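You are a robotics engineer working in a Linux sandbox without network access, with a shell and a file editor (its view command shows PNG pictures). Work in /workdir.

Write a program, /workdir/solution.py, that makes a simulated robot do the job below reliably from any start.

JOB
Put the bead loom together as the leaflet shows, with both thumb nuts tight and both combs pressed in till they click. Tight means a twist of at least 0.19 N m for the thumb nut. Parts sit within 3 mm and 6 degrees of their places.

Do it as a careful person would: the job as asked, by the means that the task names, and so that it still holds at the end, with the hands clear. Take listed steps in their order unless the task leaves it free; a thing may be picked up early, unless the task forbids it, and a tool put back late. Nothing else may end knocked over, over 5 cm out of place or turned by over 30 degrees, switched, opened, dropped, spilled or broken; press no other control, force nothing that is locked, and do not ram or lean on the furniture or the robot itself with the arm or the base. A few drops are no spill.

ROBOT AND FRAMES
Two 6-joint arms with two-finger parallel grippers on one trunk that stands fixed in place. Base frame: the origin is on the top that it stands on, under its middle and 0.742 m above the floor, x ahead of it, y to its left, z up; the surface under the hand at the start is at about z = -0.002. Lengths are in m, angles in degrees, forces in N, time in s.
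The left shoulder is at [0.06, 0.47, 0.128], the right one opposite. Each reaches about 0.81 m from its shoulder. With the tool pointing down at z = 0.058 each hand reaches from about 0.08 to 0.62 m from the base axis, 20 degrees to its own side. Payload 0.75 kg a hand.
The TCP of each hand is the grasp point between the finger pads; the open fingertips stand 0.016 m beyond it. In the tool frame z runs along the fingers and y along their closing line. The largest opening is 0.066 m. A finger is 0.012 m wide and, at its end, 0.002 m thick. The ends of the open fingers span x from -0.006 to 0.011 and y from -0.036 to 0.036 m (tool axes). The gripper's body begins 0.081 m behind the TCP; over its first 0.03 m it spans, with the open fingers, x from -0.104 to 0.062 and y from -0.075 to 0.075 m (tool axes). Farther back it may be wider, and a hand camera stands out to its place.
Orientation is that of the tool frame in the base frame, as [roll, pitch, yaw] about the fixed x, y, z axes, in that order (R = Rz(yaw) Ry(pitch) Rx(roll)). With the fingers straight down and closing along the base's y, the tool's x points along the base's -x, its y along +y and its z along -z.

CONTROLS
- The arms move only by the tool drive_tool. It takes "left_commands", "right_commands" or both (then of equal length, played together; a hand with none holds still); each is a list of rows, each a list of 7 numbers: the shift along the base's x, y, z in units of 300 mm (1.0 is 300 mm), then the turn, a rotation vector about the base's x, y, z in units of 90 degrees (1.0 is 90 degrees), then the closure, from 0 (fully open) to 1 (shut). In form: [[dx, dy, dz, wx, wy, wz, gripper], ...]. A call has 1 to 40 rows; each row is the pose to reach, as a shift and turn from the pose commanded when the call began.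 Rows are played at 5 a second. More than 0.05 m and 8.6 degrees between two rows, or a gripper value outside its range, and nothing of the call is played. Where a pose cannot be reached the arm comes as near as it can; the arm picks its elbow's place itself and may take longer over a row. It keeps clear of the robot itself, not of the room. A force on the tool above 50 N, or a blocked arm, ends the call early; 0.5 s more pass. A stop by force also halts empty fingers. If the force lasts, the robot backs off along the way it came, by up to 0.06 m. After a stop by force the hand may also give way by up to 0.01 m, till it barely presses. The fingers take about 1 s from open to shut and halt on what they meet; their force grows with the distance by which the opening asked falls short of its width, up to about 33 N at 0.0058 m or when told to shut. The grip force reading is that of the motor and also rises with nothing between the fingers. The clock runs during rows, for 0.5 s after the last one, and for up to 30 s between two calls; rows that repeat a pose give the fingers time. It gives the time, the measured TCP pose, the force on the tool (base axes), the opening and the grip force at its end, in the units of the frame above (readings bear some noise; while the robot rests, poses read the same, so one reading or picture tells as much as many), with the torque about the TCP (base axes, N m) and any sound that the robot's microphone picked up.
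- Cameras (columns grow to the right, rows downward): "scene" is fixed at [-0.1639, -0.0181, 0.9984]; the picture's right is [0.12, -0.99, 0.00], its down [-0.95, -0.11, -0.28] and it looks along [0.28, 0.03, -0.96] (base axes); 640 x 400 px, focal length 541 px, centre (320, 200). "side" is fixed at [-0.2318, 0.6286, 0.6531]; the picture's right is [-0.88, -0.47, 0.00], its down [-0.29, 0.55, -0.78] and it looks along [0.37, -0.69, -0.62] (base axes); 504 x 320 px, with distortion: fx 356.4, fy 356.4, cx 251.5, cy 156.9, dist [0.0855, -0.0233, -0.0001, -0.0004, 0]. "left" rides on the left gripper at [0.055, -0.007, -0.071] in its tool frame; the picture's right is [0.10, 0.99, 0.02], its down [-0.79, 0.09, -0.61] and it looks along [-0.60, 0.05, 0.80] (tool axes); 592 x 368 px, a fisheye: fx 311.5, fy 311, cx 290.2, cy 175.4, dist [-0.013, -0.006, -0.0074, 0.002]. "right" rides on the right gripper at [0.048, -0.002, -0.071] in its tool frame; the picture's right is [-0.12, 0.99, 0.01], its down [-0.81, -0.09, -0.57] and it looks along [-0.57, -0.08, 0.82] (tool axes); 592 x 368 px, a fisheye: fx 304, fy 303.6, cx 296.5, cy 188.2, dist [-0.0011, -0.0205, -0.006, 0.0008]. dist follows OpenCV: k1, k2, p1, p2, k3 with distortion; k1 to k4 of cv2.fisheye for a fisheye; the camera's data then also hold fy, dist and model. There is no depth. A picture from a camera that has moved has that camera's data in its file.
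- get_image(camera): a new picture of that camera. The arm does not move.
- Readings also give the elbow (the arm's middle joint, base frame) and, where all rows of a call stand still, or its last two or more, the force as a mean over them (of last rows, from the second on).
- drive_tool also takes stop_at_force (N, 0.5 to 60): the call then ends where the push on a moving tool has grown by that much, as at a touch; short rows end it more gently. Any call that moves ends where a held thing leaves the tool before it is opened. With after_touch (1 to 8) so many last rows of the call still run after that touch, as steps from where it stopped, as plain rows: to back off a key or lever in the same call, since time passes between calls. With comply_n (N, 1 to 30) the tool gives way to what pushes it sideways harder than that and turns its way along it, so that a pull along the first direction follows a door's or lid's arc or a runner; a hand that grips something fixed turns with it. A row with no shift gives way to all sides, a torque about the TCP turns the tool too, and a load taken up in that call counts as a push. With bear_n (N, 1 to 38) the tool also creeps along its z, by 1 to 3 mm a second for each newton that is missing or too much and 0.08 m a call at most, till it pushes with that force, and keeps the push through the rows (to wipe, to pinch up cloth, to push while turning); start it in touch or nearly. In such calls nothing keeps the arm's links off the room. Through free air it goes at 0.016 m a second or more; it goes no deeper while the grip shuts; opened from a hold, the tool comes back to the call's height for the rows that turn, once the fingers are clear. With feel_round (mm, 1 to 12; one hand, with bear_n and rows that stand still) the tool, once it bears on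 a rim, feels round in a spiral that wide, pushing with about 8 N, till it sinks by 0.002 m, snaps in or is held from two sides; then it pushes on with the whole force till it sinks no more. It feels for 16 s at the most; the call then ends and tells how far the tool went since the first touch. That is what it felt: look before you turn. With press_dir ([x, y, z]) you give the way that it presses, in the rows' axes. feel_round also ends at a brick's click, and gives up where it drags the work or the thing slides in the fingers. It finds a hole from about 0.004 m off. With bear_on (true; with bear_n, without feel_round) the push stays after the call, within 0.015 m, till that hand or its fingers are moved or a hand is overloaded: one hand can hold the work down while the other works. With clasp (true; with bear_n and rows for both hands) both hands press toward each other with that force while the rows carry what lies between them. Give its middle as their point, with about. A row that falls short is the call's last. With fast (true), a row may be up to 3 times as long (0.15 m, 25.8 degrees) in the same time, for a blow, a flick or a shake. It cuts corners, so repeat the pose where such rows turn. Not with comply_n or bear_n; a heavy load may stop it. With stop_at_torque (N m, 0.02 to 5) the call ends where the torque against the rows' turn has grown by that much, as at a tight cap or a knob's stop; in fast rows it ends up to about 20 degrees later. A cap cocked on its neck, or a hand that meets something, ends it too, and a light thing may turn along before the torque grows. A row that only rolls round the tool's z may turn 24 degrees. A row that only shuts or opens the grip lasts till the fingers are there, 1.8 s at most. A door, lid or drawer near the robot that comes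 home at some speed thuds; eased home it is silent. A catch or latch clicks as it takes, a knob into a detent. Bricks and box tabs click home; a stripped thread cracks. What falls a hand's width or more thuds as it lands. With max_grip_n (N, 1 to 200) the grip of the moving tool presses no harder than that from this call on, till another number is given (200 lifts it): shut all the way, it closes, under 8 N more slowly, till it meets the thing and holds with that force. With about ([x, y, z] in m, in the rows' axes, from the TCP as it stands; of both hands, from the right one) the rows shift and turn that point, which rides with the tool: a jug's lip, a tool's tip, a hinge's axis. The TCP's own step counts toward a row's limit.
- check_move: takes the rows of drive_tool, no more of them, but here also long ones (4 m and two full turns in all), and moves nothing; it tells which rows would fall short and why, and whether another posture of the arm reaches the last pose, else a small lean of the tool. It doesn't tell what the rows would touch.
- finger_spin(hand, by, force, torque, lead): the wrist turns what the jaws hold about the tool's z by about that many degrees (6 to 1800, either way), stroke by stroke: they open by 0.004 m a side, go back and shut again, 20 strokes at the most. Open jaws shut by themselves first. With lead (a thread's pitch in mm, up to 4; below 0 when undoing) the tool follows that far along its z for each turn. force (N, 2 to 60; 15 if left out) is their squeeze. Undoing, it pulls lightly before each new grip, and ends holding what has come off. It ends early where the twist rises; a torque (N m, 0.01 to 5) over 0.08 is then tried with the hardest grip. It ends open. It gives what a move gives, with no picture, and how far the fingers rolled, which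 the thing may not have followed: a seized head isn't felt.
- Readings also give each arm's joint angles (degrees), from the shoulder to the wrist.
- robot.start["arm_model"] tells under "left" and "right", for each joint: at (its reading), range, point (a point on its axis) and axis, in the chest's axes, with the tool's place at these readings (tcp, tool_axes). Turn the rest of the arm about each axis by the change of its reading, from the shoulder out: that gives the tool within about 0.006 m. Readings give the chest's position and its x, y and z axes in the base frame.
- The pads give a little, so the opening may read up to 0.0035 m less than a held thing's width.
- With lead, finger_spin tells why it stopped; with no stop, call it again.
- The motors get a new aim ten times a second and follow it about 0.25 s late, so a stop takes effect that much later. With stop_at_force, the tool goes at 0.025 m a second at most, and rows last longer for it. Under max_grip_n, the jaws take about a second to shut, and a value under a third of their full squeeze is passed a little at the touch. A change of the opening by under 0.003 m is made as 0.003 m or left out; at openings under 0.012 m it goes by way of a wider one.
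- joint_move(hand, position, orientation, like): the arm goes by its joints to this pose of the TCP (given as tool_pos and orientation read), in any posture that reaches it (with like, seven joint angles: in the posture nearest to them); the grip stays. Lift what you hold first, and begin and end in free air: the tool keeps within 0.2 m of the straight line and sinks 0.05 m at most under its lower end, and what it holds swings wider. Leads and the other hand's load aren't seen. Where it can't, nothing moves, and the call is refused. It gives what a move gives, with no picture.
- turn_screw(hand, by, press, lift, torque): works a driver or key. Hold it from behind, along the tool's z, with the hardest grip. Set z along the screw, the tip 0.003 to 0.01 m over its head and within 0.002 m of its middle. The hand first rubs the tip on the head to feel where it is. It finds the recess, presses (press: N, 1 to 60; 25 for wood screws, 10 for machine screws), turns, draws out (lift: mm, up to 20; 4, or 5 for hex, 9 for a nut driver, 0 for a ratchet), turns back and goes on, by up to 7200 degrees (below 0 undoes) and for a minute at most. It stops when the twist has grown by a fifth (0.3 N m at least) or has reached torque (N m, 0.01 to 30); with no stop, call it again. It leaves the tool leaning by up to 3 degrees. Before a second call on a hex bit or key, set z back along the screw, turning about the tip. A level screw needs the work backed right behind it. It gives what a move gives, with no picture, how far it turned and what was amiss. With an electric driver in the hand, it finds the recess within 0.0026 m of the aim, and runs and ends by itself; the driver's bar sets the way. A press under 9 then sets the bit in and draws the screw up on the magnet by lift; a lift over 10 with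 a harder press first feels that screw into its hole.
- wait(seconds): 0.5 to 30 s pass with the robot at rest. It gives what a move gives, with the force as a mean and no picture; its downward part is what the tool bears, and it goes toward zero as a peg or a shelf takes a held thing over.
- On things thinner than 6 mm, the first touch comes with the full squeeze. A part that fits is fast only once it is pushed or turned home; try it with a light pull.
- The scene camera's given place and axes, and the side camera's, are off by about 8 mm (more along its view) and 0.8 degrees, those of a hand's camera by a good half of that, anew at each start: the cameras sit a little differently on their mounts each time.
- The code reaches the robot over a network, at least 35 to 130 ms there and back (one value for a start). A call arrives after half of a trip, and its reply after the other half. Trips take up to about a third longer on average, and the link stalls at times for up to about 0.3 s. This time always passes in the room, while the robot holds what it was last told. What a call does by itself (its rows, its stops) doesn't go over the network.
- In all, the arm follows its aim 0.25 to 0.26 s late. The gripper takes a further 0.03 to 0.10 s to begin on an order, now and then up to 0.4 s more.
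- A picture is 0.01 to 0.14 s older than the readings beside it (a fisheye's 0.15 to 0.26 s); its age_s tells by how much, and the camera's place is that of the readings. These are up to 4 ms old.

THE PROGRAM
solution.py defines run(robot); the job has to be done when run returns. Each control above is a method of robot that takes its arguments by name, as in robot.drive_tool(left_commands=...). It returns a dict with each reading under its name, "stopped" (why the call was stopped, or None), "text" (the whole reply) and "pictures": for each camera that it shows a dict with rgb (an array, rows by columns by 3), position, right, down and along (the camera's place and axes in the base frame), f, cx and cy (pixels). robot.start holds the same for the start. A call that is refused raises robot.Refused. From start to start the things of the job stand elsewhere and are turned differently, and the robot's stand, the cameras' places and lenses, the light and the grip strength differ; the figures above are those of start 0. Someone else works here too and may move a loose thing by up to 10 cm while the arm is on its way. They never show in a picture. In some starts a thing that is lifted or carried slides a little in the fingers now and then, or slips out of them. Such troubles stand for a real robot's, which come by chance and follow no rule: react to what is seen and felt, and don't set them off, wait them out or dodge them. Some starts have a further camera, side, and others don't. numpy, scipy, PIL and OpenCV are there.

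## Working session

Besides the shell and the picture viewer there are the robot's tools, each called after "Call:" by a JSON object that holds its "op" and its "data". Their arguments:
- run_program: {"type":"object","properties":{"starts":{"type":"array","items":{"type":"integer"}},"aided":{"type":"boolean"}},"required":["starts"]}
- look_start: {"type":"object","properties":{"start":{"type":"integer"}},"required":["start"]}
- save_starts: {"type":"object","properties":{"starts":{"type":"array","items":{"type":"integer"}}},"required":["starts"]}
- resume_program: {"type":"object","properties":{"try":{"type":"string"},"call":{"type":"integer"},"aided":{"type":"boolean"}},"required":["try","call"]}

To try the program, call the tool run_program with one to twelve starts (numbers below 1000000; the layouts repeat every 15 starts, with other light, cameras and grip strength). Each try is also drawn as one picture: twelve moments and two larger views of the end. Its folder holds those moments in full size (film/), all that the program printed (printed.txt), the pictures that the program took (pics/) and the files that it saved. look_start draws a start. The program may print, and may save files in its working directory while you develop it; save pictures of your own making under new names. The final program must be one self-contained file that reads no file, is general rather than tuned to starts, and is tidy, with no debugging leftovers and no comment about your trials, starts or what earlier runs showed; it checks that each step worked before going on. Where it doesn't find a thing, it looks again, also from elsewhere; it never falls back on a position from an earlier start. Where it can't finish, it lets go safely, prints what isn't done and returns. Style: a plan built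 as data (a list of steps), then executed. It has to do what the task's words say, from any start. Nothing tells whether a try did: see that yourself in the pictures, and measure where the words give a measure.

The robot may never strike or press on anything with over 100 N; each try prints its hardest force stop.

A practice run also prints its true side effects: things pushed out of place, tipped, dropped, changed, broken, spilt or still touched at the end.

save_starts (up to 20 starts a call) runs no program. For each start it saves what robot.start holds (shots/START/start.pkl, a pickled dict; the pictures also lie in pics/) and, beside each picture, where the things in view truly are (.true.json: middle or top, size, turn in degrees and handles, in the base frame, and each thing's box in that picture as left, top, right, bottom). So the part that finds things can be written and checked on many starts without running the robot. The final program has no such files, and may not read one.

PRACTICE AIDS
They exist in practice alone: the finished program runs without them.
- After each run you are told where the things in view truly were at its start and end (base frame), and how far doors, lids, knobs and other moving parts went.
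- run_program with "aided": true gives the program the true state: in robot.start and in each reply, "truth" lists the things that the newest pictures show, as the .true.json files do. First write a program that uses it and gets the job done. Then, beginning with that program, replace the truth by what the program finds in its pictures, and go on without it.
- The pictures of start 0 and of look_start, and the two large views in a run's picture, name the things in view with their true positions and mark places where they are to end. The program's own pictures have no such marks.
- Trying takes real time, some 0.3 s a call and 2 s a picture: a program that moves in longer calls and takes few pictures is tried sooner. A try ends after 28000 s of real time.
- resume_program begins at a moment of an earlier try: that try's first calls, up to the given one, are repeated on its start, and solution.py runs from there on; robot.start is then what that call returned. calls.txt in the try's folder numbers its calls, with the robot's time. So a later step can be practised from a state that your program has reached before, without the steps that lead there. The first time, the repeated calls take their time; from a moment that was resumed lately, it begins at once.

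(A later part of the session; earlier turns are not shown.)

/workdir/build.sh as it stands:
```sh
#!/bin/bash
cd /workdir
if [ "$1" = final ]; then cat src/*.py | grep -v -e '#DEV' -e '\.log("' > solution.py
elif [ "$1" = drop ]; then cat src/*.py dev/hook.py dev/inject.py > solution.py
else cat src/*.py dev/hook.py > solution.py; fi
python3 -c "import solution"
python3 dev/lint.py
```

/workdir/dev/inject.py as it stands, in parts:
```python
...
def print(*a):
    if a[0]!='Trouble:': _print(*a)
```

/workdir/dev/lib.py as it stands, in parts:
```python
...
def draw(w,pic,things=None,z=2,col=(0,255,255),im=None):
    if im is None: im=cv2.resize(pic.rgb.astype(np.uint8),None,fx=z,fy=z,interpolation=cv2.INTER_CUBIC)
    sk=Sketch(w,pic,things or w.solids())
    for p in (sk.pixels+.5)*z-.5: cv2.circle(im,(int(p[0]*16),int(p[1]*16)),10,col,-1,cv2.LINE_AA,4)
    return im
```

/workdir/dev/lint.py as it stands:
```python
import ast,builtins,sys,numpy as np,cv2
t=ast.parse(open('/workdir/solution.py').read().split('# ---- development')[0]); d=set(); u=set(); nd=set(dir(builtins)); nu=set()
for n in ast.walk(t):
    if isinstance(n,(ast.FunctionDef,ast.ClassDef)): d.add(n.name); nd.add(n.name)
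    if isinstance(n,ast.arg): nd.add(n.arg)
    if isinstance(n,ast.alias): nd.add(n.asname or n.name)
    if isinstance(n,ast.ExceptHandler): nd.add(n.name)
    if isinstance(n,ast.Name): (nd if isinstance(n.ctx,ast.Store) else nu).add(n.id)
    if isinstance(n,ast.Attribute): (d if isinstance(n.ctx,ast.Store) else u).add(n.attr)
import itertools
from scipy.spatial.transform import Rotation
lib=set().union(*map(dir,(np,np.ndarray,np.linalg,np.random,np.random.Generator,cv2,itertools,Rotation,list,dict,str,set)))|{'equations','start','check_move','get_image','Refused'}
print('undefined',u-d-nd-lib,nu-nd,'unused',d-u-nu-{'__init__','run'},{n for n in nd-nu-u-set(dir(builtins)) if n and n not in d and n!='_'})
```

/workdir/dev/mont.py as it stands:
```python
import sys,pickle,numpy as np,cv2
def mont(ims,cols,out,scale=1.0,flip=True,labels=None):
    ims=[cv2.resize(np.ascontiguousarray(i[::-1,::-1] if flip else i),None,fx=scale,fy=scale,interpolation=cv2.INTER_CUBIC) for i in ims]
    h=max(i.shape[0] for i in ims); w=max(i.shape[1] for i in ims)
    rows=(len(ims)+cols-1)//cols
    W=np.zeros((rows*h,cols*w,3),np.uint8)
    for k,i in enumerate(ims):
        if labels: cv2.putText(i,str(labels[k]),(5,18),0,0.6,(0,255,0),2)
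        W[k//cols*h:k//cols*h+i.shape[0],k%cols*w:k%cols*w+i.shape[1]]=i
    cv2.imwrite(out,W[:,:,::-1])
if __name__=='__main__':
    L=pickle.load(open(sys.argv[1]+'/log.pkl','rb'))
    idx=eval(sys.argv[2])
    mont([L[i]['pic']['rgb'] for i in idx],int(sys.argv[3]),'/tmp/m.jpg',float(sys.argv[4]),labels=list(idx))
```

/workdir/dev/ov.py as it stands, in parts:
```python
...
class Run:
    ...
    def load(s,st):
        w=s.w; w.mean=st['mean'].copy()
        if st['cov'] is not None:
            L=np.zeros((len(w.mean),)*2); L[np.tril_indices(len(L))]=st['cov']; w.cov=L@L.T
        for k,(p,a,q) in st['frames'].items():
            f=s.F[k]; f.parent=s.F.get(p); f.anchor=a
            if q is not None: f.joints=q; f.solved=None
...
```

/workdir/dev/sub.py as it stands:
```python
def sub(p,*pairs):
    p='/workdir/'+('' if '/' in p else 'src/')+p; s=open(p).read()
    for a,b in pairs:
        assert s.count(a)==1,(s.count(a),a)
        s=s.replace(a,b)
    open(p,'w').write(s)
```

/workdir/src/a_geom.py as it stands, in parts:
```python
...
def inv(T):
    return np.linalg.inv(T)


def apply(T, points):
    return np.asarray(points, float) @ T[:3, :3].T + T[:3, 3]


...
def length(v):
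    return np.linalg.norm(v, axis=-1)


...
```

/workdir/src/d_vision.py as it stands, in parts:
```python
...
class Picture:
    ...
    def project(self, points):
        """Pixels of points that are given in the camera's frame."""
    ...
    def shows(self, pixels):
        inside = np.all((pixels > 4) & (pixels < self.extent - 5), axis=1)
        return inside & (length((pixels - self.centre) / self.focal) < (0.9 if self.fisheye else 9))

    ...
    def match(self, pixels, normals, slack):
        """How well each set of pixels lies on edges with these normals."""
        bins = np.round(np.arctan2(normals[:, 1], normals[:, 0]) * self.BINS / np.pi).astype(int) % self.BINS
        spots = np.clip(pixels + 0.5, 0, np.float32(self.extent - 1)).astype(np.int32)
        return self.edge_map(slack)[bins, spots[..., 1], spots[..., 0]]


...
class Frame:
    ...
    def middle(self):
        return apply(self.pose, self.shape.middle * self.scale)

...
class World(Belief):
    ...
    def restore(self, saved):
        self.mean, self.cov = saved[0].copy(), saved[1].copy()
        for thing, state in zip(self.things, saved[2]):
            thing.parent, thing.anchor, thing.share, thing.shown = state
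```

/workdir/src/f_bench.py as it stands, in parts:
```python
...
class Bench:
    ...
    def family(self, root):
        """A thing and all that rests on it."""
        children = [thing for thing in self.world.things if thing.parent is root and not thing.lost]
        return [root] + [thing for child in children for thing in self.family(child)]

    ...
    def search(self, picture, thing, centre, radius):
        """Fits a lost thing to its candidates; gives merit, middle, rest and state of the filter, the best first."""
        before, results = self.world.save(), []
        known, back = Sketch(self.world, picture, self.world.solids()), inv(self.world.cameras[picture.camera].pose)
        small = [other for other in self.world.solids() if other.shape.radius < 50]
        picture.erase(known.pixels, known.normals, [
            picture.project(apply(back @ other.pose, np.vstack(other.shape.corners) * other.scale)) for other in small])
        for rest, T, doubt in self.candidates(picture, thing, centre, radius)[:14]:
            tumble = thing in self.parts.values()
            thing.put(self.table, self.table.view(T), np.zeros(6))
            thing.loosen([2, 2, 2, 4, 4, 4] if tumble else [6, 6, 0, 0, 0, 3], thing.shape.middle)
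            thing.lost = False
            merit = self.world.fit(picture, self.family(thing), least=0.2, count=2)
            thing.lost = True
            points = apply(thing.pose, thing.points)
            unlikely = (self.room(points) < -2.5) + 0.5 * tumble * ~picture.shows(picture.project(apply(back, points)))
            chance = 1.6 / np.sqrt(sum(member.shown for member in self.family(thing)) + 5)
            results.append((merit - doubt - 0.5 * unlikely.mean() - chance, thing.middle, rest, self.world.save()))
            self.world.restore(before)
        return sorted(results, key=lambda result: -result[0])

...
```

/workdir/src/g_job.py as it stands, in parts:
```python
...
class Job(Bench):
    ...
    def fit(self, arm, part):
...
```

View /tmp/m.jpg

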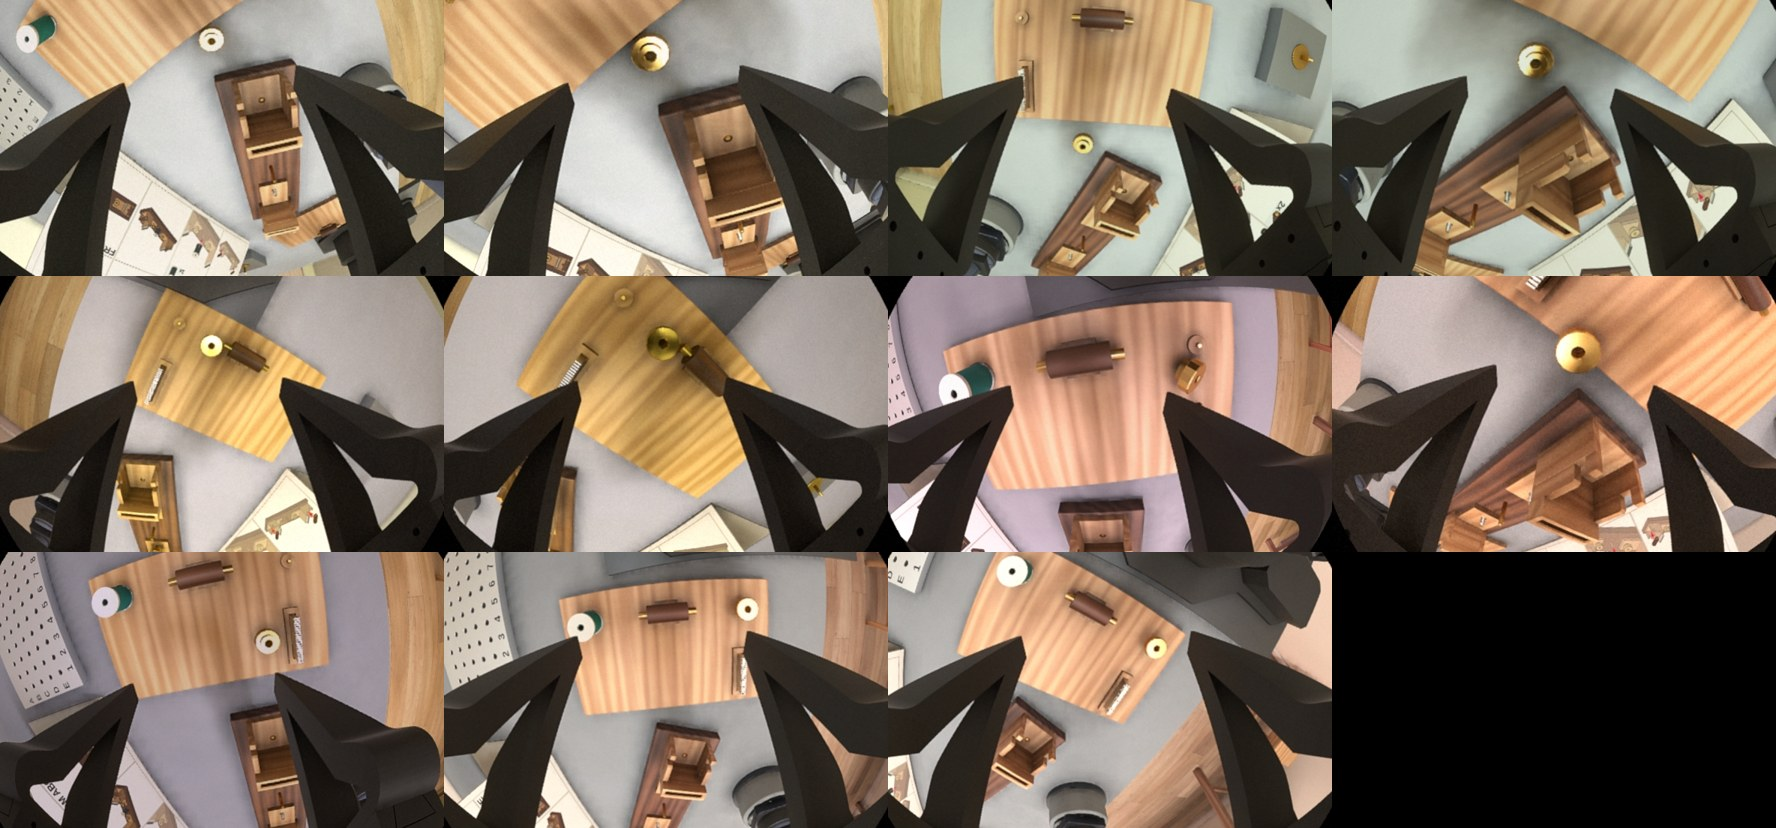

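```bash
cd /workdir/dev && cat lib.py | head -20; cat > cases.py <<'E'
# collects search pictures with truth -> cases.pkl
import sys,re,glob,pickle,numpy as np
nm={'nut':'thumb nut','comb':'warp comb','end':'loom end','roller':'roller','spool':'thread spool'}
C=[]
for d in sorted(glob.glob(f'/workdir/runs/{sys.argv[1]}*')):
    L=[l.strip() for l in open(d+'/trace.txt')]; cur=None; tool=None; lost=False; gone=[]
    for i,s in enumerate(L):
        m=re.match(r'\d+ +(left|right)=.* p=\[(.*?)\]',s)
        if m: tool=np.array(eval(m.group(2)))*1e3
        m=re.match(r'# STEP (\w+) (\w+) (\w+)',s)
        if m and cur and m.groups()[1:]!=cur: cur=None
        if m: n=n+1 if cur else 0
        if 'GAVE UP' in s and cur: gone.append(' '.join(cur))
        m=re.match(r'# INJECT (\w+) (\w+)',s)
        if m: cur=m.groups(); at=tool; true=None; lost=True; n=0; k=0
        if not cur: continue
        m=re.match(r"TRUE \('(.*?)', \((.*?)\), (.*?), (.*?)\)",s)
        if m and m.group(1)==nm[cur[1]]: true=(np.array(eval(m.group(2)))*1e3,float(m.group(3)),float(m.group(4)))
        if ' image ' in s and lost and n==1:
            t=true
            for x in L[i+1:i+6]:
                m=re.match(r"TRUE \('(.*?)', \((.*?)\), (.*?), (.*?)\)",x)
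                if m and m.group(1)==nm[cur[1]]: t=(np.array(eval(m.group(2)))*1e3,float(m.group(3)),float(m.group(4)))
            C.append((d.split('/')[-1],int(s.split()[-1]),' '.join(cur),t,list(gone),tool[2]))
        if s.startswith(('# FOUND','# BERTH')): lost=False
pickle.dump(C,open(f'cases{sys.argv[1]}.pkl','wb'))
last=None
for c in C:
    if (c[0],c[2])!=last: print('\n',c[0][-2:],c[2],c[3],end=' ')
    last=(c[0],c[2]); print(f'{c[1]}@{c[5]:.0f}',end=' ')
E
python3 cases.py 014
```

```text
import os; os.environ['OMP_NUM_THREADS']='1'; os.environ['OPENBLAS_NUM_THREADS']='1'
import pickle,json,time,sys,glob
for f in sorted(glob.glob('/workdir/src/*.py')): exec(compile(open(f).read(),f,'exec'))
from mont import mont
np.set_printoptions(suppress=True,linewidth=200,precision=2)
class Fake:
    def __init__(s,i): s.start=pickle.load(open(f'/workdir/shots/{i}/start.pkl','rb'))
def draw(w,pic,things=None,z=2,col=(0,255,255),im=None):
    if im is None: im=cv2.resize(pic.rgb.astype(np.uint8),None,fx=z,fy=z,interpolation=cv2.INTER_CUBIC)
    sk=Sketch(w,pic,things or w.solids())
    for p in (sk.pixels+.5)*z-.5: cv2.circle(im,(int(p[0]*16),int(p[1]*16)),10,col,-1,cv2.LINE_AA,4)
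    return im

 20 right end (array([ 136., -198.,   47.]), -49.0, 5.0) 5@176 6@162 
 20 right nut (array([  86., -244.,   18.]), 83.0, 180.0) 24@176 25@175 26@97 27@174 28@108 29@178 30@176 31@96 32@181 33@112 34@113 
 20 left nut (array([130.,  44.,  41.]), 55.0, 0.0) 68@104 69@104 
 20 right comb (array([  45., -221.,   18.]), 172.0, 112.0) 73@176 74@174 75@91 76@93 77@175 78@175 79@100 80@97 81@177 82@101 83@93 84@92 85@92 86@90 87@93 88@100 89@96 90@99 91@180 92@96 93@94 94@97 
 20 left comb (array([ 99., 209.,  14.]), -102.0, 90.0) 98@172 99@99 
 20 right spool (array([272., -91.,  13.]), -154.0, 90.0) 117@177 118@108 
 21 left end (array([150., 135.,  51.]), 83.0, 0.0) 14@154 15@154 16@176 17@164 
 21 left nut (array([115.,  73.,  42.]), 80.0, 0.0) 36@108 37@108 
 21 right comb (array([128., -82.,  91.]), -86.0, 10.0) 42@160 43@160 44@172 45@170 46@171 47@92 48@98 49@174 50@88 51@169 52@177 53@97 
 21 right roller (array([ 128., -122.,   57.]), -86.0, 0.0) 73@146 74@146 
 22 left end (array([214., 175.,  47.]), 53.0, 11.0) 12@177 13@142 
 22 right nut (array([ 137., -168.,    4.]), -48.0, 180.0) 26@171 27@111 28@175 29@170 30@173 31@173 32@86 33@172 34@84 
 22 left nut (array([128., 183.,   4.]), 39.0, 180.0) 64@177 65@176 66@92 67@176 68@176 69@176 70@184 71@99 72@113 73@98 
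 22 left comb (array([-13., 239.,   0.]), -66.0, 90.0) 101@161 102@161 103@178 104@176 105@175 106@91 107@93 108@93 109@179 110@98 111@95 112@172 113@184 114@93 
 22 right spool (array([155.,  31.,  66.]), -34.0, 0.0) 184@91 185@98 186@62 187@96 188@135 189@135 190@141 191@141 
 23 right nut (array([  35., -305.,   12.]), 89.0, 0.0) 19@171 20@170 21@170 22@171 23@170 24@171 
 23 right roller (array([ 119., -153.,   43.]), -113.0, 4.0) 70@131 71@131 
 23 right spool (array([ 53., -34.,   3.]), 170.0, 90.0) 82@95 83@95 84@169 85@90 
 25 left nut (array([130., 329.,  12.]), 155.0, 0.0) 31@171 32@172 33@91 34@171 35@170 36@108 37@170 38@172 39@96 
 25 left roller (array([ 69., 183.,   4.]), -162.0, 62.0) 97@136 98@136 99@170 100@94 
 25 right spool (array([-153.,  -41., -727.]), 101.0, 0.0) 111@165 112@163 113@165 114@100 115@95 116@95 117@171 118@168 119@169 120@95 
 26 right end (array([ 190., -203.,   48.]), -31.0, 5.0) 5@135 6@135 7@172 8@158 
 26 right nut (array([  57., -294.,   22.]), -67.0, 49.0) 33@172 34@109 35@168 36@169 37@169 38@169 39@168 40@108 
 26 left nut (array([136., 196.,  18.]), 64.0, 0.0) 69@170 70@172 71@86 72@174 73@170 74@175 75@172 76@92 
 26 left comb (array([116., 156.,   0.]), -111.0, 90.0) 102@171 103@98 
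 26 right roller (array([ 136., -322.,   21.]), -93.0, 34.0) 127@171 128@113 129@171 130@169 131@169 132@169 133@171 134@112 
 26 left roller (array([207., 153.,  73.]), -99.0, 18.0) 145@148 146@148 147@172 148@172 149@172 150@173 151@170 152@173 
```

```bash
cd /workdir/dev && python3 - <<'E'
from sub import sub
sub('f_bench.py',("""            self.world.restore(before)
        return sorted(results""","""            self.parts_of = getattr(self, "parts_of", {}); self.parts_of[results[-1][0]] = (merit, doubt, 0.5 * unlikely.mean(), chance)  #DEV
            self.world.restore(before)
        return sorted(results"""))
E
cat > t6.py <<'E'
from ov import *
C={(c[0][-2:],c[1]):c for f in sorted(glob.glob('cases0*.pkl')) for c in pickle.load(open(f,'rb'))}; R={}
def prep(key):
    run,i,name,(p,yaw,tilt),gone,z=C[key]
    if run not in R: R[run]=Run(run)
    r=R[run]; j,w=r.job,r.w; pic=r.pic(i); r.load(r.S[i]['fits'][0][1])
    for t in w.things: t.lost=t.name in gone+[name]
    if hasattr(r,'fix'): r.fix()
    w.fit(pic,j.family(j.table)[1:]); return r,j,w,pic,r.n[name],p,tilt,z
def test(key):
    r,j,w,pic,t,p,tilt,z=prep(key); t0=time.time(); radius=170 if z>150 else 25
    px=pic.project(apply(inv(w.cameras[pic.camera].pose),p[None]))[0]
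    res=j.search(pic,t,p+np.array([.2,.15,0])*radius,radius); out=[]; seen=[]; im=None
    for k,(m,_,rest,st) in enumerate(res):
        w.restore(st); d=length(t.middle-p)
        if k==0:
            t.lost=False; im=draw(w,pic,[t]); t.lost=True
            u,v=np.clip(2*pic.project(apply(inv(w.cameras[pic.camera].pose),t.middle[None]))[0].astype(int),110,2*pic.extent-110); im=im[v-110:v+110,u-110:u+110]
        if not any(length(t.middle-x)<8 and a==rest.angle for x,a in seen):
            out.append(f"{m:.2f} d{d:.0f} a{rest.angle}"+(' ('+' '.join(f'{x:.2f}' for x in j.parts_of[m])+')' if d<14 and not any('(' in o for o in out) else '')); seen.append((t.middle,rest.angle))
    return f"{key[0]}/{key[1]} {t.name[0]}{t.name.split()[1]} t{tilt:.0f} r{radius}{'' if pic.shows(px[None])[0] else ' OUT'}: "+' | '.join(out[:3])+f' {time.time()-t0:.0f}s',np.zeros((220,220,3),np.uint8) if im is None else im
if __name__=='__main__':
    import multiprocessing as mp
    keys=[(a.split('/')[0],int(b)) for a in sys.argv[1].split() for b in a.split('/')[1].split(',')]; ims=[]
    with mp.Pool(2) as P:
        for s,im in P.imap(test,keys): print(s,flush=True); ims.append(im)
    mont(ims,min(8,len(ims)),'/tmp/m.jpg',.8,labels=[f'{a}/{b}' for a,b in keys])
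E
python3 t6.py "20/24 22/26,32,65,66,71 23/19,20 25/31,33,39 26/33,34,40,69,71,76"
```

```text
20/24 rnut t180 r170: 0.15 d17 a90 | 0.14 d125 a90 | 0.14 d19 a90 19s
22/26 rnut t180 r170: 0.15 d185 a90 | 0.13 d193 a90 | 0.13 d186 a90 18s
22/32 rnut t180 r25: 0.14 d11 a90 (0.34 0.01 0.00 0.18) | 0.11 d8 a90 | 0.06 d5 a180 4s
22/65 lnut t180 r170: 0.32 d5 a180 (0.55 0.00 0.03 0.20) | 0.23 d7 a0 | 0.22 d7 a90 15s
22/66 lnut t180 r25: 0.19 d7 a180 (0.59 0.10 0.13 0.16) | 0.17 d8 a90 | 0.11 d9 a0 5s
22/71 lnut t180 r25 OUT:  0s
23/19 rnut t0 r170: 0.15 d88 a90 | 0.11 d19 a90 | 0.11 d4 a0 (0.58 0.28 0.00 0.19) 18s
23/20 rnut t0 r170: 0.20 d4 a0 (0.59 0.19 0.00 0.20) | 0.15 d90 a90 | 0.14 d91 a90 18s
25/31 lnut t0 r170: 0.19 d2 a0 (0.62 0.17 0.06 0.20) | 0.17 d8 a90 | 0.12 d77 a90 15s
25/33 lnut t0 r25: 0.28 d2 a180 (0.51 0.00 0.04 0.18) | 0.20 d7 a90 | 0.19 d8 a90 4s
25/39 lnut t0 r25: 0.23 d8 a90 (0.41 0.00 0.00 0.18) | 0.18 d3 a0 | 0.14 d2 a180 4s
26/33 rnut t49 r170: 0.33 d4 a90 (0.53 0.00 0.00 0.20) | 0.23 d5 a0 | 0.18 d4 a180 17s
26/34 rnut t49 r25: 0.25 d2 a90 (0.45 0.00 0.03 0.18) | 0.19 d6 a0 | 0.19 d6 a180 4s
26/40 rnut t49 r25: 0.27 d3 a90 (0.46 0.00 0.03 0.17) | 0.22 d12 a90 | 0.17 d7 a0 4s
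26/69 lnut t0 r170: 0.07 d4 a0 (0.55 0.30 0.00 0.18) | -0.05 d3 a180 | -0.09 d122 a90 15s
26/71 lnut t0 r25: 0.24 d4 a0 (0.47 0.09 0.00 0.14) | 0.16 d4 a180 | 0.12 d8 a90 4s
26/76 lnut t0 r25: 0.25 d4 a0 (0.48 0.10 0.00 0.14) | 0.20 d4 a180 | 0.17 d10 a90 5s
```

View /tmp/m.jpg

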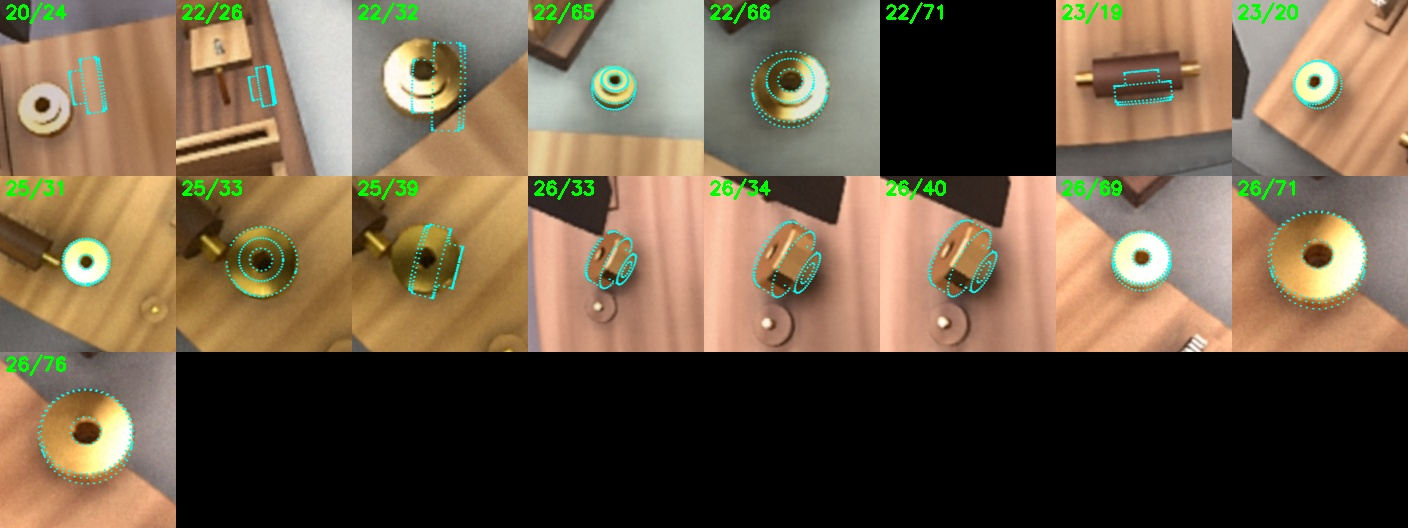

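```bash
cd /workdir && ./build.sh
```

```text
undefined {'findall'} set() unused {'tighten', 'click', '__str__', 'report'} set()
```

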